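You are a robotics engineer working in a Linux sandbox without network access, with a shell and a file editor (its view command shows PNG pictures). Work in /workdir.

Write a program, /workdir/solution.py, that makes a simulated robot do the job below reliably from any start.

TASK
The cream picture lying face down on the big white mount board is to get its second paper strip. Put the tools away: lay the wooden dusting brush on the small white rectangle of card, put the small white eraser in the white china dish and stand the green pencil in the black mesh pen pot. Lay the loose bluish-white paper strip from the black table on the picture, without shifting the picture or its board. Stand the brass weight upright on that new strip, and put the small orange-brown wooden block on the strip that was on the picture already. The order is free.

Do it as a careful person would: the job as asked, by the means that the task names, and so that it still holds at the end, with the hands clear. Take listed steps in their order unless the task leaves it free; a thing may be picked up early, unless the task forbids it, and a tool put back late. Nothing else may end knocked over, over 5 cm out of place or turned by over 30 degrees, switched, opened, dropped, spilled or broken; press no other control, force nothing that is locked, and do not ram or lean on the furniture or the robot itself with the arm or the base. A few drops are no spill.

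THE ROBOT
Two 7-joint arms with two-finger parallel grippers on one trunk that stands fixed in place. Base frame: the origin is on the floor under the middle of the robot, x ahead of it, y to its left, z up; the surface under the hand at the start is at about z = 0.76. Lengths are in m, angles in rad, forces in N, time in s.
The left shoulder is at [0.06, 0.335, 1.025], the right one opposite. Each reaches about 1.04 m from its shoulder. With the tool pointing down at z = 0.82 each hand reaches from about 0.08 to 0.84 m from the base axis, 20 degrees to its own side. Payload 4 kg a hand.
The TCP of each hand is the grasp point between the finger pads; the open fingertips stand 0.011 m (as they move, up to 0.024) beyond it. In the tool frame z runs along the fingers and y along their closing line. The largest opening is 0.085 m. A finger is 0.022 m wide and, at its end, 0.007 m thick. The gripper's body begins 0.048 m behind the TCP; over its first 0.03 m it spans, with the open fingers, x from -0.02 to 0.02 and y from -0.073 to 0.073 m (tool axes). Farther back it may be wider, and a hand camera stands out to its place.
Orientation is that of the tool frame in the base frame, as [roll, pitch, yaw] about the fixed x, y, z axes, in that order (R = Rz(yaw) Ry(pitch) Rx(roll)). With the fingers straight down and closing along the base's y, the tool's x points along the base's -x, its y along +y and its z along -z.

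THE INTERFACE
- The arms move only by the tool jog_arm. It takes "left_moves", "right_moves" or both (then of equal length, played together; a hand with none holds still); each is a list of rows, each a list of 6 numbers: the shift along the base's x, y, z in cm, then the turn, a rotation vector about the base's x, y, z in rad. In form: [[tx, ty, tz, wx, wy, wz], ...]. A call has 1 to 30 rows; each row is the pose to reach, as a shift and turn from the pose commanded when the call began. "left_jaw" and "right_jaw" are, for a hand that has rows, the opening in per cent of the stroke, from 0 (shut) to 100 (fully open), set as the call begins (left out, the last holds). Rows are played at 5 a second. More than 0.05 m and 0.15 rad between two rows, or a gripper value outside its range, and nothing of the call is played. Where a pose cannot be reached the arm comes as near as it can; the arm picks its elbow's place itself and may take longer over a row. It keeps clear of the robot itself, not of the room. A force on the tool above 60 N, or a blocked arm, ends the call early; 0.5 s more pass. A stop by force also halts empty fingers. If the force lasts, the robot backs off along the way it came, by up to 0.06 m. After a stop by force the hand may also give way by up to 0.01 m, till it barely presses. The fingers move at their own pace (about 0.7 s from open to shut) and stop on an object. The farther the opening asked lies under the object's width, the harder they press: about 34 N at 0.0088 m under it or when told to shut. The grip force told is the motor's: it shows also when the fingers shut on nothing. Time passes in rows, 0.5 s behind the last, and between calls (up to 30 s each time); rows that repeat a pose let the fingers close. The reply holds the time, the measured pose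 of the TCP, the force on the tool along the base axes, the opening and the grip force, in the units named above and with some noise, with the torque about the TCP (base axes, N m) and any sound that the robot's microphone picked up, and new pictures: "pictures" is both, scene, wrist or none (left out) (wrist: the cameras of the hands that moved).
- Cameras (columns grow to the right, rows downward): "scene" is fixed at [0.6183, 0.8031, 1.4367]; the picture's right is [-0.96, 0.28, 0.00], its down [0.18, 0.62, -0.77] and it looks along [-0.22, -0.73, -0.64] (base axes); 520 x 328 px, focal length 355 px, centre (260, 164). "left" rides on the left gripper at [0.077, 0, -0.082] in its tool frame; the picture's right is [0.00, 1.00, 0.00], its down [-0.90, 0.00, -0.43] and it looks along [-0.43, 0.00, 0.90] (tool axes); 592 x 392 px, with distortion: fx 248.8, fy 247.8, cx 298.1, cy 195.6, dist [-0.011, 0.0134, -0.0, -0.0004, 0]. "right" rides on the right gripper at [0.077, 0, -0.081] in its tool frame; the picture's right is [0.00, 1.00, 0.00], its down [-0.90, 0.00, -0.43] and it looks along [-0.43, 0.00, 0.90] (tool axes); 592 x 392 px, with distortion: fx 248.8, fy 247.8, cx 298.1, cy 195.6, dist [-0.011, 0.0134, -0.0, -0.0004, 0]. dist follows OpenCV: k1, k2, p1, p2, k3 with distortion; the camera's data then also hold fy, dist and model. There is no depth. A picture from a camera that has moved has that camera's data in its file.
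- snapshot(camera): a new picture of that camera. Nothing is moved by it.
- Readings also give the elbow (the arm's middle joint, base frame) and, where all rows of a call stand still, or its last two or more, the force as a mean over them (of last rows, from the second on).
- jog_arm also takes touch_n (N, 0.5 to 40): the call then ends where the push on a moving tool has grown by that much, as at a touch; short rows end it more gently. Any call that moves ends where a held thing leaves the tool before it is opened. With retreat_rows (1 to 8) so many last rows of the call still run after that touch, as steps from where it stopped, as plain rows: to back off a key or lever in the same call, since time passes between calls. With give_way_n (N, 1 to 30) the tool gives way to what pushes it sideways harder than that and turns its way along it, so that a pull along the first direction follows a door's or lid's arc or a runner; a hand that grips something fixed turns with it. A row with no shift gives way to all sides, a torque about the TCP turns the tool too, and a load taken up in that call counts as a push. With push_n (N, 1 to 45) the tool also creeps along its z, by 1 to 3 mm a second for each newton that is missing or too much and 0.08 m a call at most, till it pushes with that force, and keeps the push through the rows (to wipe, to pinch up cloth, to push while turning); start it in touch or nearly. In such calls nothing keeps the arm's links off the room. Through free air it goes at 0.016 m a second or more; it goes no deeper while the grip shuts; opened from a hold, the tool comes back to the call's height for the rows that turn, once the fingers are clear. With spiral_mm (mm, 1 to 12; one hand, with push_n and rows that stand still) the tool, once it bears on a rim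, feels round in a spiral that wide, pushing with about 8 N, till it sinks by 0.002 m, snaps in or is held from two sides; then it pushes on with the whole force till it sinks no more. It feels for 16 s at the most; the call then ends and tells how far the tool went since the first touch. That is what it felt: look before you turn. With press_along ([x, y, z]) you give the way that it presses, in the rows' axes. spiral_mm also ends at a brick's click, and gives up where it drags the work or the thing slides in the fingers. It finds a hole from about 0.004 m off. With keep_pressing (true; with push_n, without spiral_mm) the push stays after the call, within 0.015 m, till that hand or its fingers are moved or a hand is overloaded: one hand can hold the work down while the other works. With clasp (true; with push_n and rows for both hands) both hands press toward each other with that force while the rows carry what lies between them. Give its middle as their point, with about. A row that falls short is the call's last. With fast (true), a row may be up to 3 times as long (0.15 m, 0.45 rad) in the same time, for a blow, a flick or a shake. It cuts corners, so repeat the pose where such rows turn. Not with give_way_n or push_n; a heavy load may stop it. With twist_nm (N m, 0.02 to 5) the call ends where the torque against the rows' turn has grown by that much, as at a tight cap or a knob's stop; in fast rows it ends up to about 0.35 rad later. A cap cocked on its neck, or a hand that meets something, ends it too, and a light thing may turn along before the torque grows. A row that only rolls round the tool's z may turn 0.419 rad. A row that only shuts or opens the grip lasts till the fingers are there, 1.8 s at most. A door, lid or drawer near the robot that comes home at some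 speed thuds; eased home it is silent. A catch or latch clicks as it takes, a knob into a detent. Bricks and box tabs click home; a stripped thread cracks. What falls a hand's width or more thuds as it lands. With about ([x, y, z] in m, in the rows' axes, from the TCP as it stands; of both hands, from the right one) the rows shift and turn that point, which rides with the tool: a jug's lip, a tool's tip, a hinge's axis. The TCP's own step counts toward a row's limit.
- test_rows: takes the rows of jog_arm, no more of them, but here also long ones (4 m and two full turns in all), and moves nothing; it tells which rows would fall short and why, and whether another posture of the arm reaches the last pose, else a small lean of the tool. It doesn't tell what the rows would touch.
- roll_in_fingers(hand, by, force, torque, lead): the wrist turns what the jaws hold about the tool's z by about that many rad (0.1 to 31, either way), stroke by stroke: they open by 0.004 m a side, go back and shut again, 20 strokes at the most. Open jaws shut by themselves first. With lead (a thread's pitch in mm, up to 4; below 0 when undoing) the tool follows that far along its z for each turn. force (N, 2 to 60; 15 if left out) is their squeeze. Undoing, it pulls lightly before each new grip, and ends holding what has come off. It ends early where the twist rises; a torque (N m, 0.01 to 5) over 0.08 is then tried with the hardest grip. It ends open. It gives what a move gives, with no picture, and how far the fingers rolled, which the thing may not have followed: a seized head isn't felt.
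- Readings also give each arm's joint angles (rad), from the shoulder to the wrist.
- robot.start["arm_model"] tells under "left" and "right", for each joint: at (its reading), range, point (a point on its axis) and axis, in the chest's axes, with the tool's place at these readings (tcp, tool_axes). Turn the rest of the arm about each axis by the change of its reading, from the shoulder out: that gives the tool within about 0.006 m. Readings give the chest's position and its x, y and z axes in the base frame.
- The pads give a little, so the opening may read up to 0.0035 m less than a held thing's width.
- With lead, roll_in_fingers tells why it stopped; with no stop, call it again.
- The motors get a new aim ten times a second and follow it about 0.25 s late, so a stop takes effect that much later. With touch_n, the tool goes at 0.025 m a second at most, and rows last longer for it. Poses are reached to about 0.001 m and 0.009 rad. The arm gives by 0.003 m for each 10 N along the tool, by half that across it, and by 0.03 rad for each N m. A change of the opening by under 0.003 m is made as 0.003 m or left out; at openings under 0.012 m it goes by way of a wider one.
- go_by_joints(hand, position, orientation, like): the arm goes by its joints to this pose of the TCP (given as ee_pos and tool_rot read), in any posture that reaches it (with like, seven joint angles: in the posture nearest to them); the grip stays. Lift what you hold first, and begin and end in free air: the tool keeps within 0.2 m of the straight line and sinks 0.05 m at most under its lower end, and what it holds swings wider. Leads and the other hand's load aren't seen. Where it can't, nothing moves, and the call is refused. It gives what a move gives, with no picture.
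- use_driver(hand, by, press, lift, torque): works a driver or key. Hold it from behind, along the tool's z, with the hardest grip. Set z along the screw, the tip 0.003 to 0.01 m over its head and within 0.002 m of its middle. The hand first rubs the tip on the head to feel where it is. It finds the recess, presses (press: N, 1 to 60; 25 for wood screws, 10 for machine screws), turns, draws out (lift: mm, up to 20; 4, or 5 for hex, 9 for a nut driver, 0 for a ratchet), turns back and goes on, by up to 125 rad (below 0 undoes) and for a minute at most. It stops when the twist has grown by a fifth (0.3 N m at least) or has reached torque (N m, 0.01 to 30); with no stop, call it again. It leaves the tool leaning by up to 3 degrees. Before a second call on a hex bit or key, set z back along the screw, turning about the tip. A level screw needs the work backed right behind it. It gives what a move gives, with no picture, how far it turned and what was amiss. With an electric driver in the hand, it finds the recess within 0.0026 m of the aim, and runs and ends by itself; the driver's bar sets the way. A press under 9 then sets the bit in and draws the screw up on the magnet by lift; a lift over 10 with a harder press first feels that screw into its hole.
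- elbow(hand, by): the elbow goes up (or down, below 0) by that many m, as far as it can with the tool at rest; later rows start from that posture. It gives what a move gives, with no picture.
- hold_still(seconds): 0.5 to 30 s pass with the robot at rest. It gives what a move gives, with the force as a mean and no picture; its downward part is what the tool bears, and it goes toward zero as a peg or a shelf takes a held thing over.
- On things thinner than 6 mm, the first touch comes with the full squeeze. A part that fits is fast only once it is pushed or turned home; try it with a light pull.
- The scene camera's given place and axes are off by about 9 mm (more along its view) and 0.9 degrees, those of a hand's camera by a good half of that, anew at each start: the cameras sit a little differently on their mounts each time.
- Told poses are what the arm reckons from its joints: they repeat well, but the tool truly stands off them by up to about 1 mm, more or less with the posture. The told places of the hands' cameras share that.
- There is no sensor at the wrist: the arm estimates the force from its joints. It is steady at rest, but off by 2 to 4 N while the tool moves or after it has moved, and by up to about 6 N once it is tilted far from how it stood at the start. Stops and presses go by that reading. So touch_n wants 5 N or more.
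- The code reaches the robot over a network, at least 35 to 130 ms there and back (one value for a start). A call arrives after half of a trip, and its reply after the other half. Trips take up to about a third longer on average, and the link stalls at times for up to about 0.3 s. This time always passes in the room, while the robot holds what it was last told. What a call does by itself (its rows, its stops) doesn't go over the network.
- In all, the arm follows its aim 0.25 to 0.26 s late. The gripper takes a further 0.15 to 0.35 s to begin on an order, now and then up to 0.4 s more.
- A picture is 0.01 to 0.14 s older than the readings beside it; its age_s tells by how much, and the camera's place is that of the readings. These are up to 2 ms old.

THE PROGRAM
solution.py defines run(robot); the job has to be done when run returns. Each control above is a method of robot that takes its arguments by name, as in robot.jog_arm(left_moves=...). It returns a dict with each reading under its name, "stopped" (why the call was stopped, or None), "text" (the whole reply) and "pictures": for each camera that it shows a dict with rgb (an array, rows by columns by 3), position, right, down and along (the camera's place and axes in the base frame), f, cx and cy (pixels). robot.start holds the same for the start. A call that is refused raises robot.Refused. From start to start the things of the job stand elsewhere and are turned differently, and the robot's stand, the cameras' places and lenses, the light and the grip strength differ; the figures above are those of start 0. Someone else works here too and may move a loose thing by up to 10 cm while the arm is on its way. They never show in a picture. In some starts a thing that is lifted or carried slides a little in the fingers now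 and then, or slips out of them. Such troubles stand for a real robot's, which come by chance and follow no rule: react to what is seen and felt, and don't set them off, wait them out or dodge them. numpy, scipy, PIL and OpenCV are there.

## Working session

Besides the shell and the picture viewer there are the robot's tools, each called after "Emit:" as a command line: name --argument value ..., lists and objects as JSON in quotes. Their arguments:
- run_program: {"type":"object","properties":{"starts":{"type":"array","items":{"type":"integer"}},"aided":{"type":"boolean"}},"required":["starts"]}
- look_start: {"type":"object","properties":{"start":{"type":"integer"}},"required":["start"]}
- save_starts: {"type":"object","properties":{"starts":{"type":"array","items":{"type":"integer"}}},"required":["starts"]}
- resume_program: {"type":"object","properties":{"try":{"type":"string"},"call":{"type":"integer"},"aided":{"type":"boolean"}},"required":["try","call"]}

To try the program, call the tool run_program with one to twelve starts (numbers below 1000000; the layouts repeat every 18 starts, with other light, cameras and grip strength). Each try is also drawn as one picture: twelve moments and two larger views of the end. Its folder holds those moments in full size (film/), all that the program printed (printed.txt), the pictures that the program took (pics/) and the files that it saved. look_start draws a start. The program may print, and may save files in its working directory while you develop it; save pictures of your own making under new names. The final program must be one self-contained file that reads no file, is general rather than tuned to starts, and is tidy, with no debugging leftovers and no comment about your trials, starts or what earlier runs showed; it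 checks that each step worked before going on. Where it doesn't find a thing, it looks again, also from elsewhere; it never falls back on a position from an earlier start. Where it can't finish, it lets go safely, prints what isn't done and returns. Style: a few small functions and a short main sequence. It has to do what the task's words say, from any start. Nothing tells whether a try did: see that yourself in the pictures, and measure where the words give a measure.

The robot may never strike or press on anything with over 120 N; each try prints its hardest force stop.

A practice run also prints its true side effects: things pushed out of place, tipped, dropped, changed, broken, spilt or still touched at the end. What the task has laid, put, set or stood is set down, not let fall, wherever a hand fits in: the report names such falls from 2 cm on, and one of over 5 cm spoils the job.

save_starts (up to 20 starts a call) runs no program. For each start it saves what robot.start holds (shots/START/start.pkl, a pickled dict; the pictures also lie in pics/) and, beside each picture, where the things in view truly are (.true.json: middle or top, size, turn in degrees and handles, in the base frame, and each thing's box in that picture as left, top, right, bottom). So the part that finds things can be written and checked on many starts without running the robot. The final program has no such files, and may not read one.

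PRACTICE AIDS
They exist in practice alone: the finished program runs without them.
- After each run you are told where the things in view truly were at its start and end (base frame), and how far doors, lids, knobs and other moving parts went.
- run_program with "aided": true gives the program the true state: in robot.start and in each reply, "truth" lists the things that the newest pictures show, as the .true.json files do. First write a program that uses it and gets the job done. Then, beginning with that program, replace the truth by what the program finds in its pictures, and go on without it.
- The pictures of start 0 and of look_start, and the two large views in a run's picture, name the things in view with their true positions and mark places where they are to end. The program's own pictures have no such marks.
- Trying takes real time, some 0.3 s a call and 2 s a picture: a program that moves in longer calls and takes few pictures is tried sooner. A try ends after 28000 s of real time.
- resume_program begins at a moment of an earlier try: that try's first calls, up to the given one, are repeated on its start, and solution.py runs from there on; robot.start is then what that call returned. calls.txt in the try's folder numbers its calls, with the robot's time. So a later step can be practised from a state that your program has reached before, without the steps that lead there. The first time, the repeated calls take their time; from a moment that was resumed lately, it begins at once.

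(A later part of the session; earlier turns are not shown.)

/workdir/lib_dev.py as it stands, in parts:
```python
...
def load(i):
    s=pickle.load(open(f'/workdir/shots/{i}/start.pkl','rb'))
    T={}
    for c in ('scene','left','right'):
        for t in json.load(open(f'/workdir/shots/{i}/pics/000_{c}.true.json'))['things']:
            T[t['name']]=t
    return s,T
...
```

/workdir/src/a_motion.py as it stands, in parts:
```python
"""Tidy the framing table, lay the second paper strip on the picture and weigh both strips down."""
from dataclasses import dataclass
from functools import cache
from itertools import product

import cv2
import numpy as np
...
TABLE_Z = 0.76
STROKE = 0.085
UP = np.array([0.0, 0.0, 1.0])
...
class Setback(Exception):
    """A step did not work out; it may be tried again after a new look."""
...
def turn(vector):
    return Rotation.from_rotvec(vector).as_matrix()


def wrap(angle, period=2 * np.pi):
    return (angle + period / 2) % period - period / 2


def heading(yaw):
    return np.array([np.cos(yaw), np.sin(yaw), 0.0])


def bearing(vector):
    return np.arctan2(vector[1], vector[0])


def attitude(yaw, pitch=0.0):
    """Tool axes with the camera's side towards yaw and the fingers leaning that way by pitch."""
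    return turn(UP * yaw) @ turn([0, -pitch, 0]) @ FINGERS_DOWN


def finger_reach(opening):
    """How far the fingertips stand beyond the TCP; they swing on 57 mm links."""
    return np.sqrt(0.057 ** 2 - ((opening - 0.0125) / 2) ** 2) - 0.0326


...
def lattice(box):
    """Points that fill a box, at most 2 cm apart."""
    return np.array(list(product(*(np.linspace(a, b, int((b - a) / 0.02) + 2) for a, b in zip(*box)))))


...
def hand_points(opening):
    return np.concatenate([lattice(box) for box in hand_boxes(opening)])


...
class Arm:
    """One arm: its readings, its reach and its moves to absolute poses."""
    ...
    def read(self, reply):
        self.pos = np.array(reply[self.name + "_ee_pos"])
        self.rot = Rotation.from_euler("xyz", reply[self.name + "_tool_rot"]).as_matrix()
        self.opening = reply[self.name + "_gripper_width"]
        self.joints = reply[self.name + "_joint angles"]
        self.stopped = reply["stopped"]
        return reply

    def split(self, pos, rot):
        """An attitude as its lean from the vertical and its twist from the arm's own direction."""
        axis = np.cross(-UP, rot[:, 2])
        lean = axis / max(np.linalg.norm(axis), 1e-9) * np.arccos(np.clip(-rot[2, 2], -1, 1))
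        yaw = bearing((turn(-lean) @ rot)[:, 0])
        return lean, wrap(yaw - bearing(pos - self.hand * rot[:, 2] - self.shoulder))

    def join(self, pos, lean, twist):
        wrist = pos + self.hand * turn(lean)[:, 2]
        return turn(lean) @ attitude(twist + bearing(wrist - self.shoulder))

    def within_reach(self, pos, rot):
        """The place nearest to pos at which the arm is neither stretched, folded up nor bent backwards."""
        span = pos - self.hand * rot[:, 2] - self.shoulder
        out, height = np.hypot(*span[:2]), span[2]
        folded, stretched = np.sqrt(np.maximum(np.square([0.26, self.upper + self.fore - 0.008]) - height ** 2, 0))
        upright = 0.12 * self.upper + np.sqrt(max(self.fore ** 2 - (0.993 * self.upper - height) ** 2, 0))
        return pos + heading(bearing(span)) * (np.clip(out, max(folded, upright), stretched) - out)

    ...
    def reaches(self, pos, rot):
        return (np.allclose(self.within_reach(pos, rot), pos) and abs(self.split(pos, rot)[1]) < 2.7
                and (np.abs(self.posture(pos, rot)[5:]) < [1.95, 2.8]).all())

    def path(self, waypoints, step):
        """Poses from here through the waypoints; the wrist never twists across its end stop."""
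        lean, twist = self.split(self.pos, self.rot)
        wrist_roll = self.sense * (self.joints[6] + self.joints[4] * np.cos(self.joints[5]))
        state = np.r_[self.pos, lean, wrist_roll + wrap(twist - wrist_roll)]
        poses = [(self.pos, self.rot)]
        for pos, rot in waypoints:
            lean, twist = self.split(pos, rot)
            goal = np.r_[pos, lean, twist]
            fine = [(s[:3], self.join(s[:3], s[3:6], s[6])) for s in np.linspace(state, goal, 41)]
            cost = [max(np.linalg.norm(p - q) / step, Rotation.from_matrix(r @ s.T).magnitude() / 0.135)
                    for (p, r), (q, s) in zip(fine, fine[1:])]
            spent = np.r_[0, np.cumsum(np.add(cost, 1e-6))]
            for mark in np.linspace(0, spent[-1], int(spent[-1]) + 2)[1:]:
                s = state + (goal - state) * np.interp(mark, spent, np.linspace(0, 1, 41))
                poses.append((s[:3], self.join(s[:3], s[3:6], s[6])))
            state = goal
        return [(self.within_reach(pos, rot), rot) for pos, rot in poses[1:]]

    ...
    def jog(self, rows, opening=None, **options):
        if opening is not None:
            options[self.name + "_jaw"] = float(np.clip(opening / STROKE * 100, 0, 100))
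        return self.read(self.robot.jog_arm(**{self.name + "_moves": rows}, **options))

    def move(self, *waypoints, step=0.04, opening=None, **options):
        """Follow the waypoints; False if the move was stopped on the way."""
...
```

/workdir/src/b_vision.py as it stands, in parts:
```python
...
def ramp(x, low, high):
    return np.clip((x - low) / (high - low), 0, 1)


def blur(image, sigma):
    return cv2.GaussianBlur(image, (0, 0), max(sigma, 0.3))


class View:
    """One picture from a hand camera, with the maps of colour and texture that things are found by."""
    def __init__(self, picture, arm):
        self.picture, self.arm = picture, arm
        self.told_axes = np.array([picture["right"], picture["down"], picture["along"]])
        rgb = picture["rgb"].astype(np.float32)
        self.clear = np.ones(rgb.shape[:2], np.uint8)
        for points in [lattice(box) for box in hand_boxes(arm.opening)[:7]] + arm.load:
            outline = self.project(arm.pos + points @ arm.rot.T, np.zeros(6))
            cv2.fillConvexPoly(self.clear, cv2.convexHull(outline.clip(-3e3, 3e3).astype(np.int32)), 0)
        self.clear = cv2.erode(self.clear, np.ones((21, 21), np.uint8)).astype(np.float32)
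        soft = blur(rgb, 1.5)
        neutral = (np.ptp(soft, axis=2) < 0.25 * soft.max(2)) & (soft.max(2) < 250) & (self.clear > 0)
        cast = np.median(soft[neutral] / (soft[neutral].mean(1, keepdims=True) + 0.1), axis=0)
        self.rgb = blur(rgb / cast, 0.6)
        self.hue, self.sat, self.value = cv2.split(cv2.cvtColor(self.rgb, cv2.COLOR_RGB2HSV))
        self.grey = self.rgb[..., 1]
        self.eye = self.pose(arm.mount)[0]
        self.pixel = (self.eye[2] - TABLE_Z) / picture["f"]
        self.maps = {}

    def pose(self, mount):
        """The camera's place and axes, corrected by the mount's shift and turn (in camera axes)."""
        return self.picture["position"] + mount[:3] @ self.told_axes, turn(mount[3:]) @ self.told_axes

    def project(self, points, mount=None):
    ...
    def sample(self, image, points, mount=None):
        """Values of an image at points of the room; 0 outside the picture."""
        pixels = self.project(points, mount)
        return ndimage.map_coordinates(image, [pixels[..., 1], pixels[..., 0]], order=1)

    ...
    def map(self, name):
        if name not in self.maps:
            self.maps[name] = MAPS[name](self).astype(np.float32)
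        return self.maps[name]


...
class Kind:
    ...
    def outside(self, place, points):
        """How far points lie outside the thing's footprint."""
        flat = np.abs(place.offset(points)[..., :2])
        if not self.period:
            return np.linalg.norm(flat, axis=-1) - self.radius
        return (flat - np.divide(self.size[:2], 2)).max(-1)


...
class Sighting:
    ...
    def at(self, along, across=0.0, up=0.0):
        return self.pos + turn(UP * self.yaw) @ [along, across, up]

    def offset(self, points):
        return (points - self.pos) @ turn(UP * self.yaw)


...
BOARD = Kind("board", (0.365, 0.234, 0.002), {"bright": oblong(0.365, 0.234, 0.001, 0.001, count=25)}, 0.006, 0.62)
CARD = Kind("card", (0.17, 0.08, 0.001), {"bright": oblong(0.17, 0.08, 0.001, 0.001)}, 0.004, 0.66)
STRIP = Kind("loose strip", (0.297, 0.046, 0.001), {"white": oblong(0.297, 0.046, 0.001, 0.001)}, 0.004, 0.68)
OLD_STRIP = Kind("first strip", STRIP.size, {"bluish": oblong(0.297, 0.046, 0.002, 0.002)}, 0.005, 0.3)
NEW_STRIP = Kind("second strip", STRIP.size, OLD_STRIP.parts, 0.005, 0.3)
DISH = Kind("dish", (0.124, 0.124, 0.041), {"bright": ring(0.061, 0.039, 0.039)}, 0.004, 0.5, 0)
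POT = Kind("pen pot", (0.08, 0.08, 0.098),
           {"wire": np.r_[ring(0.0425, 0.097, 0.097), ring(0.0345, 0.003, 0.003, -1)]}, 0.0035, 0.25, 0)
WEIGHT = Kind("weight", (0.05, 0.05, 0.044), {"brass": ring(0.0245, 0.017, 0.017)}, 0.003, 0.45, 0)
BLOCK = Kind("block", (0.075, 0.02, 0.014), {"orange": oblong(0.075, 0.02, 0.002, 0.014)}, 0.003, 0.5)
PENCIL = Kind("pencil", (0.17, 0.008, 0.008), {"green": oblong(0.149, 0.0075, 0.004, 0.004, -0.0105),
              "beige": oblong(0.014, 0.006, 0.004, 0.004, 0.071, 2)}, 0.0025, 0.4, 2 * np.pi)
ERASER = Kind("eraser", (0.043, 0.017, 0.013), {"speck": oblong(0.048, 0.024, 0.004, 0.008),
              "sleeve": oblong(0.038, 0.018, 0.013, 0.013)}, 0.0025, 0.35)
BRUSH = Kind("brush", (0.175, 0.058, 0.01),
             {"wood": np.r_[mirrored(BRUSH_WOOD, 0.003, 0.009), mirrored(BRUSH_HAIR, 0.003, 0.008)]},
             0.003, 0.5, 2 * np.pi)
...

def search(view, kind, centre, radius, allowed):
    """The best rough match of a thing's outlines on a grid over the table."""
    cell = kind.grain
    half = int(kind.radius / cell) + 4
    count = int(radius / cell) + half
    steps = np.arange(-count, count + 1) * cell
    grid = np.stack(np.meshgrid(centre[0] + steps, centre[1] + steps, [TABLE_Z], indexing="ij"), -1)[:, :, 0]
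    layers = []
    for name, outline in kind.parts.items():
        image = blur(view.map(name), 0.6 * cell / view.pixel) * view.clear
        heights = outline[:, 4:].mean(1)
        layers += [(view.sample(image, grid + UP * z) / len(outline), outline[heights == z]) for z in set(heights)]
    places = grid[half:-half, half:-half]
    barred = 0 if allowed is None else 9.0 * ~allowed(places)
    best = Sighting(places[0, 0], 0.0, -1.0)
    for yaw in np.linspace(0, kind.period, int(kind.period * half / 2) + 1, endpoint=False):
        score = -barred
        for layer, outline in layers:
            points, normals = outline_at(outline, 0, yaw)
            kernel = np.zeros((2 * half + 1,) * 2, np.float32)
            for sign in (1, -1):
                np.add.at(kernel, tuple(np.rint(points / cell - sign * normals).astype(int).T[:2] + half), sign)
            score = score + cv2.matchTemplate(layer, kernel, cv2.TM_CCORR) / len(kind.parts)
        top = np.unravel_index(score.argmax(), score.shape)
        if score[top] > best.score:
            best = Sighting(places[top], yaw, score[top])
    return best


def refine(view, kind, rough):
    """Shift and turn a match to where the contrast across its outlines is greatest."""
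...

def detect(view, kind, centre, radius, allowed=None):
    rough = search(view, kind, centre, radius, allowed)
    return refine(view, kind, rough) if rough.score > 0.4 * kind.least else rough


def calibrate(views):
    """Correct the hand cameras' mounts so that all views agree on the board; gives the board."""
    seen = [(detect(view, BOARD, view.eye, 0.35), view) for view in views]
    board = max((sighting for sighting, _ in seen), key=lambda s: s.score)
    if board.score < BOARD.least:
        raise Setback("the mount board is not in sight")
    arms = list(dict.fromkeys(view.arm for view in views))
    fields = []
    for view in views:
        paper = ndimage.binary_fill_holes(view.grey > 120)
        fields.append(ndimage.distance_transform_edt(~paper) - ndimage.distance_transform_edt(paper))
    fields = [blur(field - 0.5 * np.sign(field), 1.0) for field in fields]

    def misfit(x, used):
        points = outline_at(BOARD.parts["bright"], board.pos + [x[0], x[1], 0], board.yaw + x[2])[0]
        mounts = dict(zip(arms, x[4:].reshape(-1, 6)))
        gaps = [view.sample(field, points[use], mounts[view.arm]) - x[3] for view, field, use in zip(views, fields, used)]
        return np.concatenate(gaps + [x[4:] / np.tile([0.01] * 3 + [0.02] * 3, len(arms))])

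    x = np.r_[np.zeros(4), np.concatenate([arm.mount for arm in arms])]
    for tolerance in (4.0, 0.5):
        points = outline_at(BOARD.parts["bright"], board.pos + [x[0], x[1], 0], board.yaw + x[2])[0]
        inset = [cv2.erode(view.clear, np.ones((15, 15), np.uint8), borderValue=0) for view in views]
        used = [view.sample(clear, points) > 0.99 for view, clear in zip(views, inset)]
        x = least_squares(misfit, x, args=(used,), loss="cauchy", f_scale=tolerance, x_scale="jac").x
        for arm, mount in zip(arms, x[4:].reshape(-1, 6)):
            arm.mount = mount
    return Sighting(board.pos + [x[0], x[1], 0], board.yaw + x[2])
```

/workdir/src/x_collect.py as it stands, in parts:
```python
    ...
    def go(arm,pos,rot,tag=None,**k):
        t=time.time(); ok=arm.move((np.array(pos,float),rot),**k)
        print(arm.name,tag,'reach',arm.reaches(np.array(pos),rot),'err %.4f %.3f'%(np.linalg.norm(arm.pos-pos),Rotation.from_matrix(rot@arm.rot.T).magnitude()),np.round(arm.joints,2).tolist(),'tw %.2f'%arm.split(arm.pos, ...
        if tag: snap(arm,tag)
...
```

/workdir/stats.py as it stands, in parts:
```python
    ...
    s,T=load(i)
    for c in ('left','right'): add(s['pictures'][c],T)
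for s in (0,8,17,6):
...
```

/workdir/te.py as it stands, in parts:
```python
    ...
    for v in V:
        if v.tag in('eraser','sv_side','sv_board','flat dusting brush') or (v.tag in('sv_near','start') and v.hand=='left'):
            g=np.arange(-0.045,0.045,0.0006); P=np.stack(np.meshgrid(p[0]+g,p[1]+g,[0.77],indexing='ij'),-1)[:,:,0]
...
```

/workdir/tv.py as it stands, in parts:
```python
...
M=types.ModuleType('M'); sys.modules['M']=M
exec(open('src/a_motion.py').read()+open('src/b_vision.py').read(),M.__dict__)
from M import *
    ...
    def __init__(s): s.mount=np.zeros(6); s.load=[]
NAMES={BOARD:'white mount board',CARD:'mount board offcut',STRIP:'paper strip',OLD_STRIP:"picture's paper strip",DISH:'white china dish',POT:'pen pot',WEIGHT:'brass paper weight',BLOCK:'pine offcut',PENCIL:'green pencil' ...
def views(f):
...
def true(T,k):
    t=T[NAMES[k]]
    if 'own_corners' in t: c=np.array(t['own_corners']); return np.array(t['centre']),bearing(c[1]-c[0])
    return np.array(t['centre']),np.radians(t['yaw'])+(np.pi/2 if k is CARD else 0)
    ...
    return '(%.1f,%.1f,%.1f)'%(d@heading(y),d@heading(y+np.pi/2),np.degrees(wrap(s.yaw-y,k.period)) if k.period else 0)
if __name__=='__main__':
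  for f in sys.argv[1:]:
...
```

View /workdir/v/m.png

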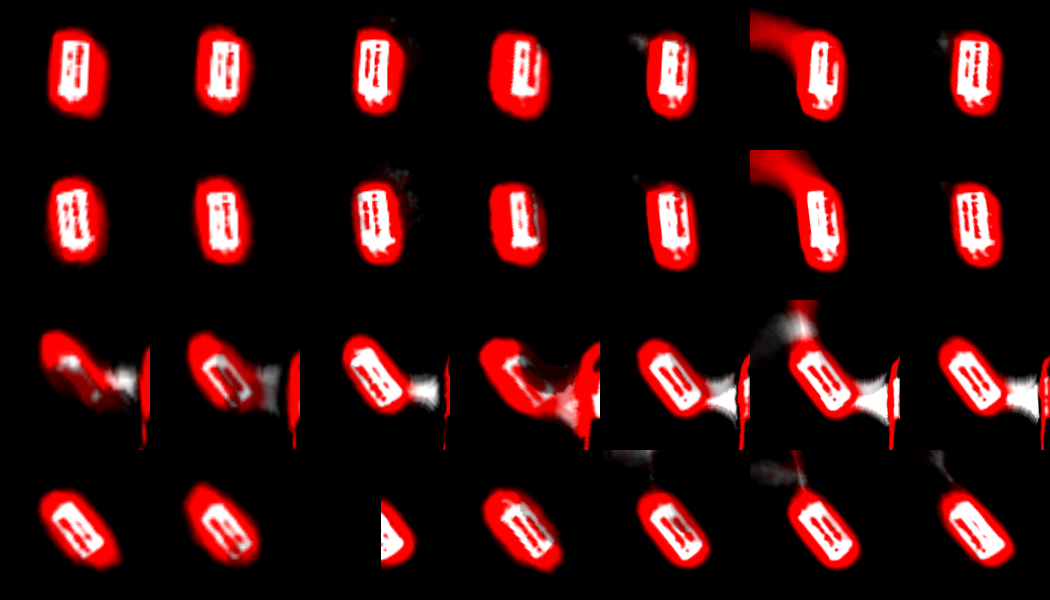

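```bash
cd /workdir; python3 - <<'E'
m=open('src/a_motion.py').read()
m=m.replace('from itertools import product\n','from itertools import product\nfrom typing import Callable, NamedTuple\n')
m=m.replace('''def finger_reach(opening):''','''class Pose(NamedTuple):
    pos: np.ndarray
    rot: np.ndarray

    def __matmul__(self, inner):
        return Pose(self.place(inner.pos), self.rot @ inner.rot)

    def place(self, points):
        return self.pos + points @ self.rot.T

    def raised(self, height):
        return Pose(self.pos + UP * height, self.rot)


def finger_reach(opening):''')
m=m.replace('''        self.opening = reply[self.name + "_gripper_width"]''','''        self.pose = Pose(self.pos, self.rot)
        self.opening = reply[self.name + "_gripper_width"]''')
m=m.replace("return [(self.within_reach(pos, rot), rot) for","return [Pose(self.within_reach(pos, rot), rot) for")
open('src/a_motion.py','w').write(m)
s=open('src/b_vision.py').read()
s=s.replace('0.013, 0.013)}, 0.0025, 0.35)','0.013, 0.013)}, 0.0025, 0.33)')
s=s.replace('0.004, 0.68)\nOLD','0.004, 0.66)\nOLD')
open('src/b_vision.py','w').write(s)
E
cat > src/c_bench.py <<'E'


# ---------------------------------------------------------------- keeping track of the table

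CAMERA = np.array([0.077, 0.0, -0.082])
CELL = 0.005
GRID = np.stack(np.meshgrid(np.arange(0.1, 1.1, CELL), np.arange(-0.7, 0.8, CELL), [TABLE_Z], indexing="ij"), -1)[:, :, 0]
CLUTTER_HEIGHT = 0.032
FLOORS = {BOARD: 0.002, CARD: 0.001, DISH: 0.004}


class Bench:
    """Where things are, and the looks that keep this up to date."""

    def __init__(self, robot):
        self.robot = robot
        self.arms = [Arm(robot, "left"), Arm(robot, "right")]
        self.at = {}
        self.clutter = np.ones(GRID.shape[:2])

    def other(self, arm):
        return self.arms[arm is self.arms[0]]

    def frame(self, kind):
        """A thing's pose, with the origin on what it lies on."""
        place = self.at[kind]
        floor = max((height for under, height in FLOORS.items()
                     if under in self.at and under.outside(self.at[under], place.pos) < 0), default=0)
        return Pose(place.at(0, 0, floor), turn(UP * place.yaw))

    def clearance(self, points, *ignored):
        """How far each point is from everything that stands on the table."""
        cells = np.moveaxis((points - GRID[0, 0])[..., :2] / CELL, -1, 0)
        height = points[..., 2] - TABLE_Z
        gaps = [np.maximum(ndimage.map_coordinates(self.clutter, cells, order=1, mode="nearest"), height - CLUTTER_HEIGHT)]
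        gaps += [np.maximum(kind.outside(place, points), height - kind.size[2])
                 for kind, place in self.at.items() if kind.size[2] > 0.005 and kind not in ignored]
        return np.min(gaps, axis=0)

    def safe(self, pose):
        """The pose, raised if need be until the hand can swing over everything."""
        tallest = max(kind.size[2] for kind in [POT, *self.at])
        lowest = pose.place(hand_points(0.02))[:, 2].min()
        return pose.raised(max(TABLE_Z + tallest + 0.06 - lowest, 0))

    def swing(self, arm, pose):
        """Take an empty hand up, and over to a place above the pose."""
        above = self.safe(arm.pose)
        if above.pos[2] > arm.pos[2] + 0.005:
            arm.move(above)
        pos, rot = self.safe(pose)
        arm.swing(arm.within_reach(pos, rot), rot)
        if arm.opening < STROKE - 0.005:
            arm.grip(STROKE)

    def park(self, arm):
        rest = Pose(arm.shoulder + [0.34, arm.side * 0.25, 0], attitude(arm.side * 0.6))
        if np.linalg.norm(arm.pos - rest.pos) > 0.05:
            self.swing(arm, rest)

    def travel(self, arm, pose):
        self.park(self.other(arm))
        self.swing(arm, pose)

    def view(self, arm):
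        return View(self.robot.snapshot(camera=arm.name)["pictures"][arm.name], arm)

    def vantage(self, arm, point, distance, pitches=(0.2, 0.0, 0.4, -0.2, 0.6, 0.8, 1.0), aside=0.0):
        """A pose that has the point in good view of the hand's camera."""
        for pitch in pitches:
            rot = attitude(bearing(point - arm.shoulder) + aside, pitch)
            pose = self.safe(Pose(point - rot @ (CAMERA + distance * np.array([-0.25, 0, 0.97])), rot))
            if arm.reaches(*pose):
                break
        return pose

    def look_at(self, point, distance=0.3, aside=0.0):
        arm = min(self.arms, key=lambda arm: np.linalg.norm(point - arm.shoulder))
        self.travel(arm, self.vantage(arm, point, distance, aside=aside))
        return self.view(arm)

    def sweep(self):
        """Views straight down that cover the table within reach."""
        for arm, out in product(self.arms[::-1], (0.53, 0.72)):
            rot = attitude(0, 0.3 if out < 0.6 else 0.44)
            self.travel(arm, Pose([out, 0.04 + arm.side * 0.26, TABLE_Z + 0.4] - rot @ CAMERA, rot))
            yield self.view(arm)

    def allowed(self, kind, places):
        """Where a thing that looks much like its surroundings may be."""
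        if kind is ERASER:
            return self.clearance(places, ERASER, DISH) > 0.005
        if kind in (OLD_STRIP, NEW_STRIP):
            twin = self.at.get(NEW_STRIP if kind is OLD_STRIP else OLD_STRIP)
            return (BOARD.outside(self.at[BOARD], places) < -0.02) & (twin is None or kind.outside(twin, places) > 0.01)
        return np.ones(places.shape[:-1], bool)

    def match(self, view, kind, centre, radius):
        return detect(view, kind, centre, radius, lambda places: self.allowed(kind, places))

    def locate(self, view, kind, radius=0.13):
        """Find a thing at or near its last known place; gives how far it has moved, or None."""
        known = self.at[kind]
        near, found = refine(view, kind, known), self.match(view, kind, known.pos, radius)
        if near.score > max(found.score - 0.05, kind.least * max(near.seen, 0.4)):
            found = near
        elif found.score < kind.least:
            return None
        turned = wrap(found.yaw - known.yaw, kind.period) if kind.period else 0.0
        self.at[kind] = Sighting(found.pos, known.yaw + turned, found.score)
        return np.linalg.norm(found.pos - known.pos) + abs(turned) * kind.radius

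    def spot(self, views, kind):
        """Find a thing anywhere in the views."""
        best = max((self.match(view, kind, view.eye, 0.4) for view in views), key=lambda found: found.score)
        if best.score > kind.least:
            self.at[kind] = best
        return best.score > kind.least

    def find(self, kind):
        """Look for a thing: where it was, from other sides, and all over the table."""
        for distance, aside in ((0.3, 0), (0.36, 0.9), (0.36, -0.9)) if kind in self.at else ():
            if self.locate(self.look_at(self.at[kind].pos, distance, aside), kind, 0.2) is not None:
                return
        if any(self.spot([view], kind) for view in self.sweep()):
            return
        for y, x in product((0.4, 0.15, -0.1, -0.35), (0.4, 0.6, 0.8)):
            if self.spot([self.look_at(np.array([x, y, TABLE_Z]))], kind):
                return
        raise Setback(f"the {kind.name} is nowhere to be seen")

    def map_clutter(self, views):
        """Distances from whatever else shows pale on the black table."""
        points = GRID + UP * 0.025
        seen = np.array([view.sample(view.clear, points) > 0.99 for view in views])
        pale = np.array([view.sample(view.value, points) > 115 for view in views])
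        solid = (pale | ~seen).all(0) & seen.any(0)
        for kind, place in self.at.items():
            solid &= kind.outside(place, GRID) > 0.02
        patches, _ = ndimage.label(solid)
        solid &= np.bincount(patches.ravel())[patches] * CELL ** 2 > 0.001
        self.clutter = (ndimage.distance_transform_edt(~solid) - 0.5) * CELL

    def survey(self):
        pictures = self.robot.start["pictures"]
        views = [View(pictures[arm.name], arm) for arm in self.arms] + list(self.sweep())
        if not self.spot(views, BOARD):
            self.find(BOARD)
        for arm, distance, aside in zip(self.arms[::-1], (0.36, 0.3), (0.0, -1.3)):
            self.travel(arm, self.vantage(arm, self.at[BOARD].pos, distance, aside=aside))
            views.append(self.view(arm))
        self.at[BOARD] = calibrate(views, self.at[BOARD])
        for kind in (CARD, STRIP, OLD_STRIP, DISH, POT, WEIGHT, BLOCK, PENCIL, BRUSH):
            self.spot(views, kind)
        self.map_clutter(views)
        self.spot(views, ERASER)
E
python3 - <<'E'
s=open('/workdir/src/b_vision.py').read()
a=s.index('def calibrate'); b=s.index('    arms = list(dict')
s=s[:a]+'''def calibrate(views, board):
    """Correct the hand cameras' mounts so that all views agree on the board; gives its true place."""
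'''+s[b:]
s=s.replace('''        self.eye = self.pose(arm.mount)[0]
        self.pixel = (self.eye[2] - TABLE_Z) / picture["f"]
        self.maps = {}
''','''        self.pixel = (self.eye[2] - TABLE_Z) / picture["f"]
        self.maps = {}

    @property
    def eye(self):
        return self.pose(self.arm.mount)[0]
''')
s=s.replace("    barred = 0 if allowed is None else 9.0 * ~allowed(places)","    barred = 9.0 * ~allowed(places)").replace("radius, allowed=None):","radius, allowed):")
open('/workdir/src/b_vision.py','w').write(s)
E
cat > src/d_jobs.py <<'E'


# ---------------------------------------------------------------- taking and setting down

@dataclass
class Hold:
    """A place to take a thing: how far along it, how wide it is there, and the fingertips' height."""
    along: float
    width: float
    tips: float
    cost: float = 0.0

    @property
    def opening(self):
        return self.width + 0.02

    def grips(self, kind):
        """Costs and tool poses in the thing's frame."""
        for yaw, pitch in product(np.arange(0, 6.28, np.pi if kind.period else np.pi / 8), np.arange(-6, 7) * 0.13):
            rot = attitude(yaw, pitch)
            tips = [self.along, 0, self.tips + 0.011 * abs(np.sin(pitch)) + 0.004 * np.cos(pitch)]
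            yield self.cost + abs(pitch) + pitch ** 2, Pose(tips - rot[:, 2] * (finger_reach(self.width) - 0.004), rot)


@dataclass
class Job:
    words: str
    thing: Kind
    home: Kind
    do: Callable
    check: Callable
    holds: tuple = ()
    rests: Callable = None
    slack: tuple = ()


class Plan(NamedTuple):
    cost: float
    arm: Arm = None
    hold: Hold = None
    grip: Pose = None
    rest: Pose = None


def strain(bench, arm, pose, opening, *ignored):
    """How awkward a pose is; infinite where it is out of reach or the hand would touch something."""
    if not (arm.reaches(*pose) and arm.reaches(*pose.raised(0.03))):
        return np.inf
    points = pose.place(hand_points(opening))
    gap = bench.clearance(points, *ignored).min()
    wrist = pose.pos - arm.hand * pose.rot[:, 2]
    crossing = ramp(-arm.side * wrist[1], -0.3, 0.7)
    return 0.004 / gap + 0.06 * abs(arm.split(*pose)[1]) + crossing if gap > 0.002 else np.inf


def choose(bench, job):
    """The easiest pairing of arm, grip and resting place."""
    thing, home = bench.frame(job.thing), bench.frame(job.home)
    hollow = [DISH] if job.home is DISH else []
    picks = [Plan(cost + strain(bench, arm, thing @ grip, hold.opening, job.thing), arm, hold, grip)
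             for arm, hold in product(bench.arms, job.holds) for cost, grip in hold.grips(job.thing)]
    best = Plan(np.inf)
    for pick in sorted(picks, key=lambda pick: pick.cost):
        for cost, rest in job.rests(pick.hold):
            if pick.cost + cost < best.cost:
                cost += pick.cost + strain(bench, pick.arm, home @ rest @ pick.grip, pick.hold.opening, job.thing, *hollow)
                best = pick._replace(cost=cost, rest=rest) if cost < best.cost else best
    if best.arm is None:
        raise Setback(f"no hand can take the {job.thing.name} to the {job.home.name}")
    return best


def approach(bench, arm, kind, grip, opening):
    """Bring the fingers just above a thing, looking from ever closer; gives the pose to take it at."""
    bench.travel(arm, bench.frame(kind) @ grip)
    for heights in ((0.11, 0.06), ()):
        moved = bench.locate(bench.view(arm), kind)
        if moved is None or moved > 0.015:
            raise Setback(f"the {kind.name} is not where it was")
        pose = bench.frame(kind) @ grip
        if heights:
            arm.move(*map(pose.raised, heights), step=0.025, opening=max(opening, 0.05))
    arm.move(pose.raised(0.05), opening=opening)
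    return pose


def holding(arm, width):
    return width - 0.005 < arm.opening < width + 0.005


def take(bench, kind, plan):
    arm = plan.arm
    pose = approach(bench, arm, kind, plan.grip, plan.hold.opening)
    arm.move(pose, step=0.005, touch_n=8)
    if np.linalg.norm(arm.pos - pose.pos) > 0.003:
        raise Setback(f"the fingers did not get down to the {kind.name}")
    arm.grip(0)
    if not holding(arm, plan.hold.width):
        arm.grip(plan.hold.opening)
        raise Setback(f"the fingers did not close on the {kind.name}")
    body = lattice(np.multiply([(-0.5, -0.5, 0), (0.5, 0.5, 1)], kind.size))
    arm.load = [(body - plan.grip.pos) @ plan.grip.rot]
    return pose


def carry(bench, arm, kind, goal, width):
    """Take the load to above the goal, no higher than what stands in the way demands."""
    points = np.concatenate([hand_points(width), *arm.load])

    def headroom(pose):
        for lift in np.arange(0, 0.25, 0.01):
            lifted = Pose(arm.within_reach(*pose.raised(lift)), pose.rot).place(points)
            if lifted[:, 2].min() > TABLE_Z + 0.022 and bench.clearance(lifted, kind).min() > 0.012:
                break
        return lift

    way = [arm.pose] + arm.path([goal], 0.02)
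    lifts = ndimage.maximum_filter1d([headroom(pose) for pose in way], 5)
    if not arm.move(*map(Pose.raised, way, lifts), step=0.022) or not holding(arm, width):
        raise Setback(f"the {kind.name} did not get all the way")


def set_down(arm, pose, hold):
    """Lower the load until it bears, and let go."""
    if np.linalg.norm((arm.pos - pose.pos)[:2]) > 0.002:
        arm.move(pose.raised(arm.pos[2] - pose.pos[2]), step=0.015)
    if arm.move(pose.raised(0.007), step=0.005, touch_n=7):
        arm.move(pose.raised(-0.008), step=0.0012, touch_n=5)
    if not holding(arm, hold.width) or np.linalg.norm(arm.pos - pose.pos) > 0.02:
        raise Setback("the load did not get down to its place")
    arm.grip(hold.width + 0.014)
    arm.load = []
    arm.move(arm.pose.raised(0.03), step=0.012)


def watch(bench, arm, kind):
    """Look at the place that the hand is over; the other hand helps with things that stand high."""
    if bench.locate(bench.view(arm), kind) is None and kind.size[2] > 0.005:
        helper = bench.other(arm)
        bench.swing(helper, bench.vantage(helper, bench.at[kind].pos, 0.45, (1.0, 1.1, 1.2)))
        if bench.locate(bench.view(helper), kind) is None:
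            raise Setback(f"the {kind.name} is not where it was")


def transfer(bench, job):
    plan = choose(bench, job)
    arm, width = plan.arm, plan.hold.width
    origin = take(bench, job.thing, plan)
    try:
        for _ in range(3):
            goal = bench.frame(job.home) @ plan.rest @ plan.grip
            carry(bench, arm, job.thing, goal, width)
            watch(bench, arm, job.home)
            now = bench.frame(job.home) @ plan.rest @ plan.grip
            if np.linalg.norm(now.pos - goal.pos) < 0.01:
                return set_down(arm, now, plan.hold)
        raise Setback(f"the {job.home.name} keeps moving")
    finally:
        if arm.load and holding(arm, width):
            carry(bench, arm, job.thing, origin, width)
            set_down(arm, origin, plan.hold)
        arm.load = []
        bench.at[job.thing] = Sighting(arm.pos * [1, 1, 0] + UP * TABLE_Z, bench.at[job.thing].yaw)


# ---------------------------------------------------------------- the paper strip

def strip_goal(bench):
    """A place on the picture beside the first strip, on the side of the board's middle."""
    first = bench.at[OLD_STRIP]
    along, across, _ = first.offset(bench.at[BOARD].pos)
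    return Sighting(first.at(along, np.copysign(0.072, across)), first.yaw)


def lay_strip(bench, job):
    """Arch the strip's leading end between the fingers, draw it over the picture and let it down."""
    strip, goal = bench.at[STRIP], strip_goal(bench)
    ahead = np.sign(strip.offset(goal.pos)[0])
    home = Pose(goal.at(0, 0, FLOORS[BOARD]), turn(UP * (strip.yaw + wrap(goal.yaw - strip.yaw, np.pi))))
    grips = [Pose(np.array([ahead * (STRIP.size[0] / 2 - 0.04), 0, finger_reach(STROKE)]), attitude(side * np.pi / 2))
             for side in (1, -1)]
    plan = min((Plan(sum(strain(bench, arm, frame @ grip, STROKE) for frame in (bench.frame(STRIP), home)), arm, None, grip)
                for arm, grip in product(bench.arms, grips)), key=lambda plan: plan.cost)
    if plan.cost == np.inf:
        raise Setback("no hand can draw the strip onto the picture")
    arm = plan.arm
    pose = approach(bench, arm, STRIP, plan.grip, STROKE)
    if arm.move(pose.raised(0.008), step=0.005, touch_n=8):
        arm.move(pose.raised(-0.006), step=0.002, touch_n=5)
    if abs(arm.pos[2] - pose.pos[2]) > 0.005:
        raise Setback("the fingers did not get down to the strip")
    arm.jog([[0] * 6] * 2, push_n=8)
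    arm.jog([[0] * 6] * 6, 0.055, push_n=8)
    height = finger_reach(0.055) - finger_reach(STROKE)
    start, end = pose.raised(height + 0.02), (home @ plan.grip).raised(height + 0.02)
    forward = home.rot[:, 0] * ahead
    end = Pose(end.pos - forward * 0.005, end.rot)
    arm.move(start, step=0.004)
    mark(bench, arm, 'lifted')
    joined = Pose(end.pos - forward * max((end.pos - start.pos) @ forward - 0.12, 0), end.rot)
    arm.move(joined, step=0.012)
    mark(bench, arm, 'joined')
    arm.move(end, step=0.012)
    mark(bench, arm, 'end')
    arm.move(end.raised(-0.013), step=0.004)
    arm.grip(STROKE)
    arm.move(end.raised(0.03), step=0.01)
    bench.at[NEW_STRIP] = goal


# ---------------------------------------------------------------- the jobs

def lengthwise(shifts):
    """Costs and poses for lying along a flat thing, at or near its middle."""
    return [(3 * abs(shift) + 3 * abs(skew), Pose(np.array([shift, 0, 0]), turn(UP * (flip + skew))))
            for shift, skew, flip in product(shifts, (0, 0.12, -0.12, 0.24, -0.24), (0, np.pi))]


def any_way_round(hold):
    return [(0.0, Pose(np.zeros(3), turn(UP * yaw))) for yaw in np.arange(0, 6.28, np.pi / 12)]


def on_end(hold):
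    """Poses for the pencil on the pot's floor, leaning away from the hand."""
    rot = turn([0, -np.copysign(np.pi / 2 - 0.35, hold.along), 0])
    foot = np.array([-np.copysign(PENCIL.size[0] / 2, hold.along), 0, PENCIL.size[2] / 2])
    standing = Pose([-np.copysign(0.015, hold.along), 0, 0.004] - rot @ foot, rot)
    return [(cost, pose @ standing) for cost, pose in any_way_round(hold)]


def is_home(bench, job):
    return (np.abs(bench.at[job.home].offset(bench.at[job.thing].pos)[:2]) < job.slack).all()


def lies_there(bench, job):
    """Whether a fresh look shows the thing at its place."""
    for kind in (job.home, job.thing):
        if kind not in bench.at:
            bench.find(kind)
    if np.linalg.norm(bench.at[job.thing].pos - bench.at[job.home].pos) > 0.15:
        return False
    view = bench.look_at(bench.at[job.home].pos)
    bench.locate(view, job.home)
    if bench.locate(view, job.thing) is None:
        bench.find(job.thing)
    return is_home(bench, job)


def strip_lies_there(bench, job):
    if OLD_STRIP not in bench.at:
        bench.find(OLD_STRIP)
    if NEW_STRIP in bench.at:
        view = bench.look_at(bench.at[BOARD].pos, 0.32)
        if bench.locate(view, NEW_STRIP) is not None:
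            return (np.abs(strip_goal(bench).offset(bench.at[NEW_STRIP].pos)[:2]) < job.slack).all()
    return False


def stands_in_pot(bench, job):
    """Whether the pencil's green shows along a line that leans out of the pot."""
    if np.linalg.norm(bench.at[PENCIL].pos - bench.at[POT].pos) > 0.07:
        return False
    view = bench.look_at(bench.at[POT].pos, 0.36)
    bench.locate(view, POT)
    pot, green = bench.at[POT].pos, blur(view.map("green"), 1.0)
    share = 0
    for foot, lean, skew in product((0.0, 0.015, 0.03), np.arange(0, 6.28, 0.04), (-0.6, -0.3, 0, 0.3, 0.6)):
        low, high = pot - heading(lean + skew) * foot, pot + heading(lean) * 0.033 + UP * POT.size[2]
        line = low + np.outer(np.linspace(0.06, 0.145, 20), (high - low) / np.linalg.norm(high - low))
        share = max(share, view.sample(green, line).mean())
    print('share', share)
    return share > 0.4


JOBS = [
    Job("put the eraser in the dish", ERASER, DISH, transfer, lies_there,
        (Hold(0, 0.017, 0.003),), any_way_round, (0.035, 0.035)),
    Job("lay the brush on the card", BRUSH, CARD, transfer, lies_there,
        (Hold(-0.035, 0.018, 0.0015), Hold(0.04, 0.054, 0.0015, 0.3)), lambda hold: lengthwise([0]), (0.03, 0.02)),
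    Job("put the block on the first strip", BLOCK, OLD_STRIP, transfer, lies_there,
        (Hold(0, 0.02, 0.003), Hold(-0.02, 0.02, 0.003, 0.3), Hold(0.02, 0.02, 0.003, 0.3)),
        lambda hold: lengthwise([0, 0.05, -0.05]), (0.11, 0.012)),
    Job("lay the second strip on the picture", STRIP, BOARD, lay_strip, strip_lies_there, slack=(0.025, 0.025)),
    Job("stand the weight on the second strip", WEIGHT, NEW_STRIP, transfer, lies_there,
        (Hold(0, 0.05, 0.003), Hold(0, 0.021, 0.024, 1.0)), any_way_round, (0.11, 0.012)),
    Job("stand the pencil in the pot", PENCIL, POT, transfer, stands_in_pot,
        (Hold(-0.055, 0.0075, 0.0005), Hold(0.05, 0.0075, 0.0005)), on_end),
]


def see_through(bench, job):
    """Work at a job until a look shows it done; False if that cannot be reached."""
    troubled = False
    for attempt in range(7):
        try:
            for kind in (job.home, job.thing) if troubled else ():
                bench.find(kind)
            troubled = False
            if job.check(bench, job):
                return True
            if attempt < 6:
                job.do(bench, job)
        except (Setback, bench.robot.Refused) as trouble:
            print(f"{job.words}: {trouble}")
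            troubled = True
    return False


def run(robot):
    bench = Bench(robot)
    bench.survey()
    undone = [job for job in JOBS if not see_through(bench, job)]
    for arm in bench.arms:
        bench.park(arm)
    print("Not done: " + "; ".join(job.words for job in undone) if undone else "All done.")
E
cat > tp.py <<'E'
import sys,types,time,numpy as np
from lib_dev import load
M=types.ModuleType('M'); sys.modules['M']=M
exec(''.join(open('src/'+f).read() for f in('a_motion.py','b_vision.py','c_bench.py','d_jobs.py')),M.__dict__)
from M import *
NAMES={BOARD:'white mount board',CARD:'mount board offcut',STRIP:'paper strip',OLD_STRIP:"picture's paper strip",DISH:'white china dish',POT:'pen pot',WEIGHT:'brass paper weight',BLOCK:'pine offcut',PENCIL:'green pencil',ERASER:'eraser',BRUSH:'flat dusting brush'}
def true(T,k):
    t=T[NAMES[k]]; p=np.r_[t['centre'][:2],0.76]
    if 'own_corners' in t: c=np.array(t['own_corners']); return Sighting(p,bearing(c[1]-c[0]))
    return Sighting(p,np.radians(t['yaw'])+(np.pi/2 if k is CARD else 0))
def bench_of(i):
    s,T=load(i)
    class Rb: start=s
    b=Bench(Rb); b.at={k:true(T,k) for k in NAMES}
    c=T['white window mat']['centre']; solid=(abs(GRID[...,0]-c[0])<0.132)&(abs(GRID[...,1]-c[1])<0.197)
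    b.clutter=(ndimage.distance_transform_edt(~solid)-0.5)*CELL
    return b
def pitch(r): return np.arctan2(r[2,0],-r[2,2])
if __name__=='__main__':
  for i in map(int,sys.argv[1:]):
    b=bench_of(i); o=[]; t=time.time()
    for j in JOBS:
        if j.thing is STRIP: b.at[NEW_STRIP]=strip_goal(b); continue
        try:
            p=choose(b,j); a=b.frame(j.thing)@p.grip; g=b.frame(j.home)@p.rest@p.grip
            gap=b.clearance(a.place(hand_points(p.hold.opening)),j.thing).min()
            o.append('%s %s c%.1f h%d p%.2f/%.2f tw%.1f/%.1f g%d'%(j.thing.name[:3],p.arm.name[0],p.cost,j.holds.index(p.hold),pitch(a.rot),pitch(g.rot),p.arm.split(*a)[1],p.arm.split(*g)[1],gap*1000))
            r=b.frame(j.home)@p.rest; b.at[j.thing]=Sighting(np.r_[r.pos[:2],.76],bearing(r.rot[:,0]))
        except Setback as e: o.append('!!'+j.thing.name); b.at.pop(j.thing)
    print(i,' | '.join(o),'%.0fs'%(time.time()-t))
E
python3 tp.py 0 1 2 3 4 5 6 7 8 > v/o1.txt & python3 tp.py 9 10 11 12 13 14 15 16 17 > v/o2.txt; wait; cat v/o1.txt v/o2.txt
```

```text
0 era r c0.7 h0 p0.00/0.00 tw-1.1/-0.2 g32 | bru l c0.4 h0 p-0.13/-0.13 tw0.3/1.4 g142 | blo l c2.0 h0 p0.39/0.39 tw0.7/-1.6 g4 | wei l c0.9 h0 p0.00/0.00 tw-2.7/0.0 g15 | pen l c0.3 h0 p0.00/-1.22 tw-0.4/1.3 g87 1s
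9 era r c0.7 h0 p0.00/0.00 tw-0.1/-0.3 g34 | bru l c0.7 h1 p0.13/0.13 tw0.3/-0.4 g103 | blo l c0.6 h0 p0.00/0.00 tw-0.8/-1.3 g65 | wei l c0.6 h0 p0.00/0.00 tw0.7/0.0 g32 | pen l c0.3 h0 p0.00/-1.22 tw-0.2/1.6 g76 1sTraceback (most recent call last):
  File "/workdir/tp.py", line 21, in <module>
    b=bench_of(i); o=[]; t=time.time()
  File "/workdir/tp.py", line 15, in bench_of
    c=T['white window mat']['centre']; solid=(abs(GRID[...,0]-c[0])<0.132)&(abs(GRID[...,1]-c[1])<0.197)
      ~^^^^^^^^^^^^^^^^^^^^
KeyError: 'white window mat'
Traceback (most recent call last):
  File "/workdir/tp.py", line 21, in <module>
    b=bench_of(i); o=[]; t=time.time()
  File "/workdir/tp.py", line 15, in bench_of
    c=T['white window mat']['centre']; solid=(abs(GRID[...,0]-c[0])<0.132)&(abs(GRID[...,1]-c[1])<0.197)
      ~^^^^^^^^^^^^^^^^^^^^
KeyError: 'white window mat'
```

```bash
cd /workdir; sed -i "s/c=T\['white window mat'\]\['centre'\];/c=np.array(T['white mount board']['centre'])+[0.289,-0.489,0];/" tp.py
python3 tp.py 0 1 2 3 4 5 6 7 8 > v/o1.txt & python3 tp.py 9 10 11 12 13 14 15 16 17 > v/o2.txt; wait; cat v/o1.txt v/o2.txt
```

```text
0 era r c0.7 h0 p0.00/0.00 tw-1.1/-0.2 g32 | bru l c0.4 h0 p-0.13/-0.13 tw0.3/1.4 g142 | blo l c2.0 h0 p0.39/0.39 tw0.7/-1.6 g4 | wei l c0.9 h0 p0.00/0.00 tw-2.7/0.0 g15 | pen l c0.3 h0 p0.00/-1.22 tw-0.4/1.3 g87 1s
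1 era r c0.8 h0 p0.00/0.00 tw-0.7/-0.1 g45 | bru l c0.2 h0 p0.00/0.00 tw0.0/-1.6 g134 | blo l c0.9 h0 p0.00/0.00 tw-1.7/-1.4 g10 | wei l c0.6 h0 p0.00/0.00 tw-0.2/0.2 g45 | pen l c0.4 h0 p0.00/1.22 tw1.6/-0.9 g56 2s
2 era l c0.8 h0 p0.00/0.00 tw-1.5/0.8 g63 | bru l c0.1 h0 p0.00/0.00 tw-0.1/-1.0 g200 | blo l c1.3 h2 p0.00/0.00 tw0.6/1.6 g5 | wei l c0.5 h0 p0.00/0.00 tw-0.7/0.1 g32 | pen l c0.3 h1 p0.00/1.22 tw1.3/-0.4 g66 1s
3 era r c0.8 h0 p0.00/0.00 tw1.4/-0.1 g25 | bru l c0.2 h0 p0.00/0.00 tw0.2/-1.5 g165 | blo l c0.5 h0 p0.00/0.00 tw1.3/-1.3 g34 | wei l c0.6 h0 p0.00/0.00 tw-0.3/0.3 g54 | pen l c0.9 h1 p-0.13/1.09 tw1.7/-0.8 g11 2s
4 era r c0.9 h0 p0.00/0.00 tw-0.1/0.1 g12 | bru l c0.3 h0 p-0.13/-0.13 tw0.2/1.1 g140 | blo l c0.7 h0 p0.00/0.00 tw-0.9/-1.3 g29 | wei l c0.7 h0 p0.00/0.00 tw0.5/0.0 g54 | pen l c0.4 h1 p0.00/-1.22 tw-1.2/1.5 g54 3s
5 era r c0.7 h0 p0.00/0.00 tw0.4/-0.2 g69 | !!brush | blo l c0.5 h0 p0.00/0.00 tw0.3/-1.4 g44 | wei l c0.8 h0 p0.00/0.00 tw0.6/0.2 g18 | pen l c0.3 h1 p0.00/1.22 tw1.2/-0.4 g63 1s
6 era r c0.6 h0 p0.00/0.00 tw-0.3/-0.1 g52 | bru l c0.4 h0 p-0.13/-0.13 tw0.4/-0.5 g143 | blo l c0.7 h0 p0.00/0.00 tw0.3/-1.1 g18 | wei r c0.8 h0 p0.00/0.00 tw-0.1/-1.0 g54 | pen l c0.4 h0 p0.00/1.22 tw1.8/-1.2 g37 3s
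7 era l c0.8 h0 p0.00/0.00 tw1.1/0.2 g42 | bru l c0.1 h0 p0.00/0.00 tw-0.2/0.3 g190 | blo l c0.5 h0 p0.00/0.00 tw-0.5/-1.5 g25 | wei l c0.5 h0 p0.00/0.00 tw0.1/0.1 g54 | pen l c0.4 h0 p0.00/-1.22 tw-0.0/1.7 g52 1s
8 era r c0.8 h0 p0.00/0.00 tw-0.8/-0.2 g34 | !!brush | blo l c0.5 h0 p0.00/0.00 tw-0.4/-1.3 g27 | wei l c0.5 h0 p0.00/0.00 tw0.2/0.3 g55 | pen l c0.3 h1 p0.00/-1.22 tw-0.0/1.9 g120 1s
9 era r c0.7 h0 p0.00/0.00 tw-0.1/-0.3 g34 | bru l c0.7 h1 p0.13/0.13 tw0.3/-0.4 g103 | blo l c0.6 h0 p0.00/0.00 tw-0.8/-1.3 g65 | wei l c0.6 h0 p0.00/0.00 tw0.7/0.0 g32 | pen l c0.3 h0 p0.00/-1.22 tw-0.2/1.6 g76 1s
10 era l c0.7 h0 p0.00/0.00 tw1.4/0.1 g42 | bru l c0.6 h0 p-0.26/-0.26 tw-0.3/-2.0 g109 | blo l c0.3 h0 p0.00/0.00 tw1.4/-1.6 g62 | wei l c0.4 h0 p0.00/0.00 tw0.2/-0.1 g54 | pen l c0.3 h0 p0.00/1.22 tw-0.4/-0.4 g76 1s
11 era r c0.7 h0 p0.00/0.00 tw0.4/0.0 g29 | bru l c2.6 h1 p-0.52/-0.52 tw0.2/-2.0 g20 | blo l c0.8 h0 p0.00/0.00 tw-1.9/-1.2 g39 | wei l c0.6 h0 p0.00/0.00 tw0.5/0.0 g37 | pen l c0.4 h0 p0.00/-1.22 tw0.2/1.8 g71 1s
12 era r c0.8 h0 p0.00/0.00 tw0.1/-0.2 g31 | bru l c0.3 h0 p-0.13/-0.13 tw0.0/0.2 g199 | blo l c0.4 h0 p0.00/0.00 tw-1.4/-1.4 g68 | wei l c0.5 h0 p0.00/0.00 tw0.1/0.3 g54 | pen l c0.3 h0 p0.00/1.22 tw0.2/-0.7 g52 1s
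13 era r c0.8 h0 p-0.13/-0.13 tw0.6/-0.0 g61 | bru l c0.3 h0 p-0.13/-0.13 tw0.1/0.3 g210 | blo l c1.4 h2 p-0.13/-0.13 tw0.6/1.6 g9 | wei l c0.7 h0 p0.00/0.00 tw0.6/0.1 g34 | pen l c0.4 h1 p0.00/-1.22 tw0.5/1.5 g28 1s
14 era l c0.7 h0 p0.00/0.00 tw-1.0/0.1 g67 | bru l c1.4 h0 p-0.52/-0.52 tw-0.2/1.9 g65 | blo l c0.3 h0 p0.00/0.00 tw-1.3/1.5 g63 | wei l c0.4 h0 p0.00/0.00 tw-0.0/0.1 g50 | pen l c0.3 h0 p0.00/1.22 tw0.8/-0.4 g60 1s
15 era l c1.1 h0 p0.00/0.00 tw0.2/-0.0 g8 | bru l c0.8 h1 p0.26/0.26 tw0.1/0.3 g166 | blo l c0.7 h0 p-0.13/-0.13 tw1.5/1.6 g15 | wei l c0.5 h0 p0.00/0.00 tw-0.5/0.2 g49 | pen l c0.3 h0 p0.00/-1.22 tw-0.1/1.8 g58 1s
16 era r c0.6 h0 p0.00/0.00 tw-0.9/-0.1 g63 | bru l c1.2 h1 p-0.39/-0.39 tw0.1/2.3 g43 | blo l c0.3 h0 p0.00/0.00 tw0.9/-1.3 g63 | wei l c0.9 h0 p-0.13/-0.13 tw2.6/0.2 g19 | pen l c0.6 h1 p0.00/-1.22 tw0.4/2.0 g20 1s
17 era r c1.3 h0 p0.26/0.26 tw-0.4/0.1 g14 | bru l c1.2 h1 p-0.39/-0.39 tw-0.1/-2.6 g37 | blo l c0.5 h0 p0.00/0.00 tw-0.4/-1.5 g45 | wei l c0.7 h0 p0.00/0.00 tw0.7/0.1 g16 | pen l c0.4 h1 p0.00/1.22 tw1.2/-0.8 g77 1s
```

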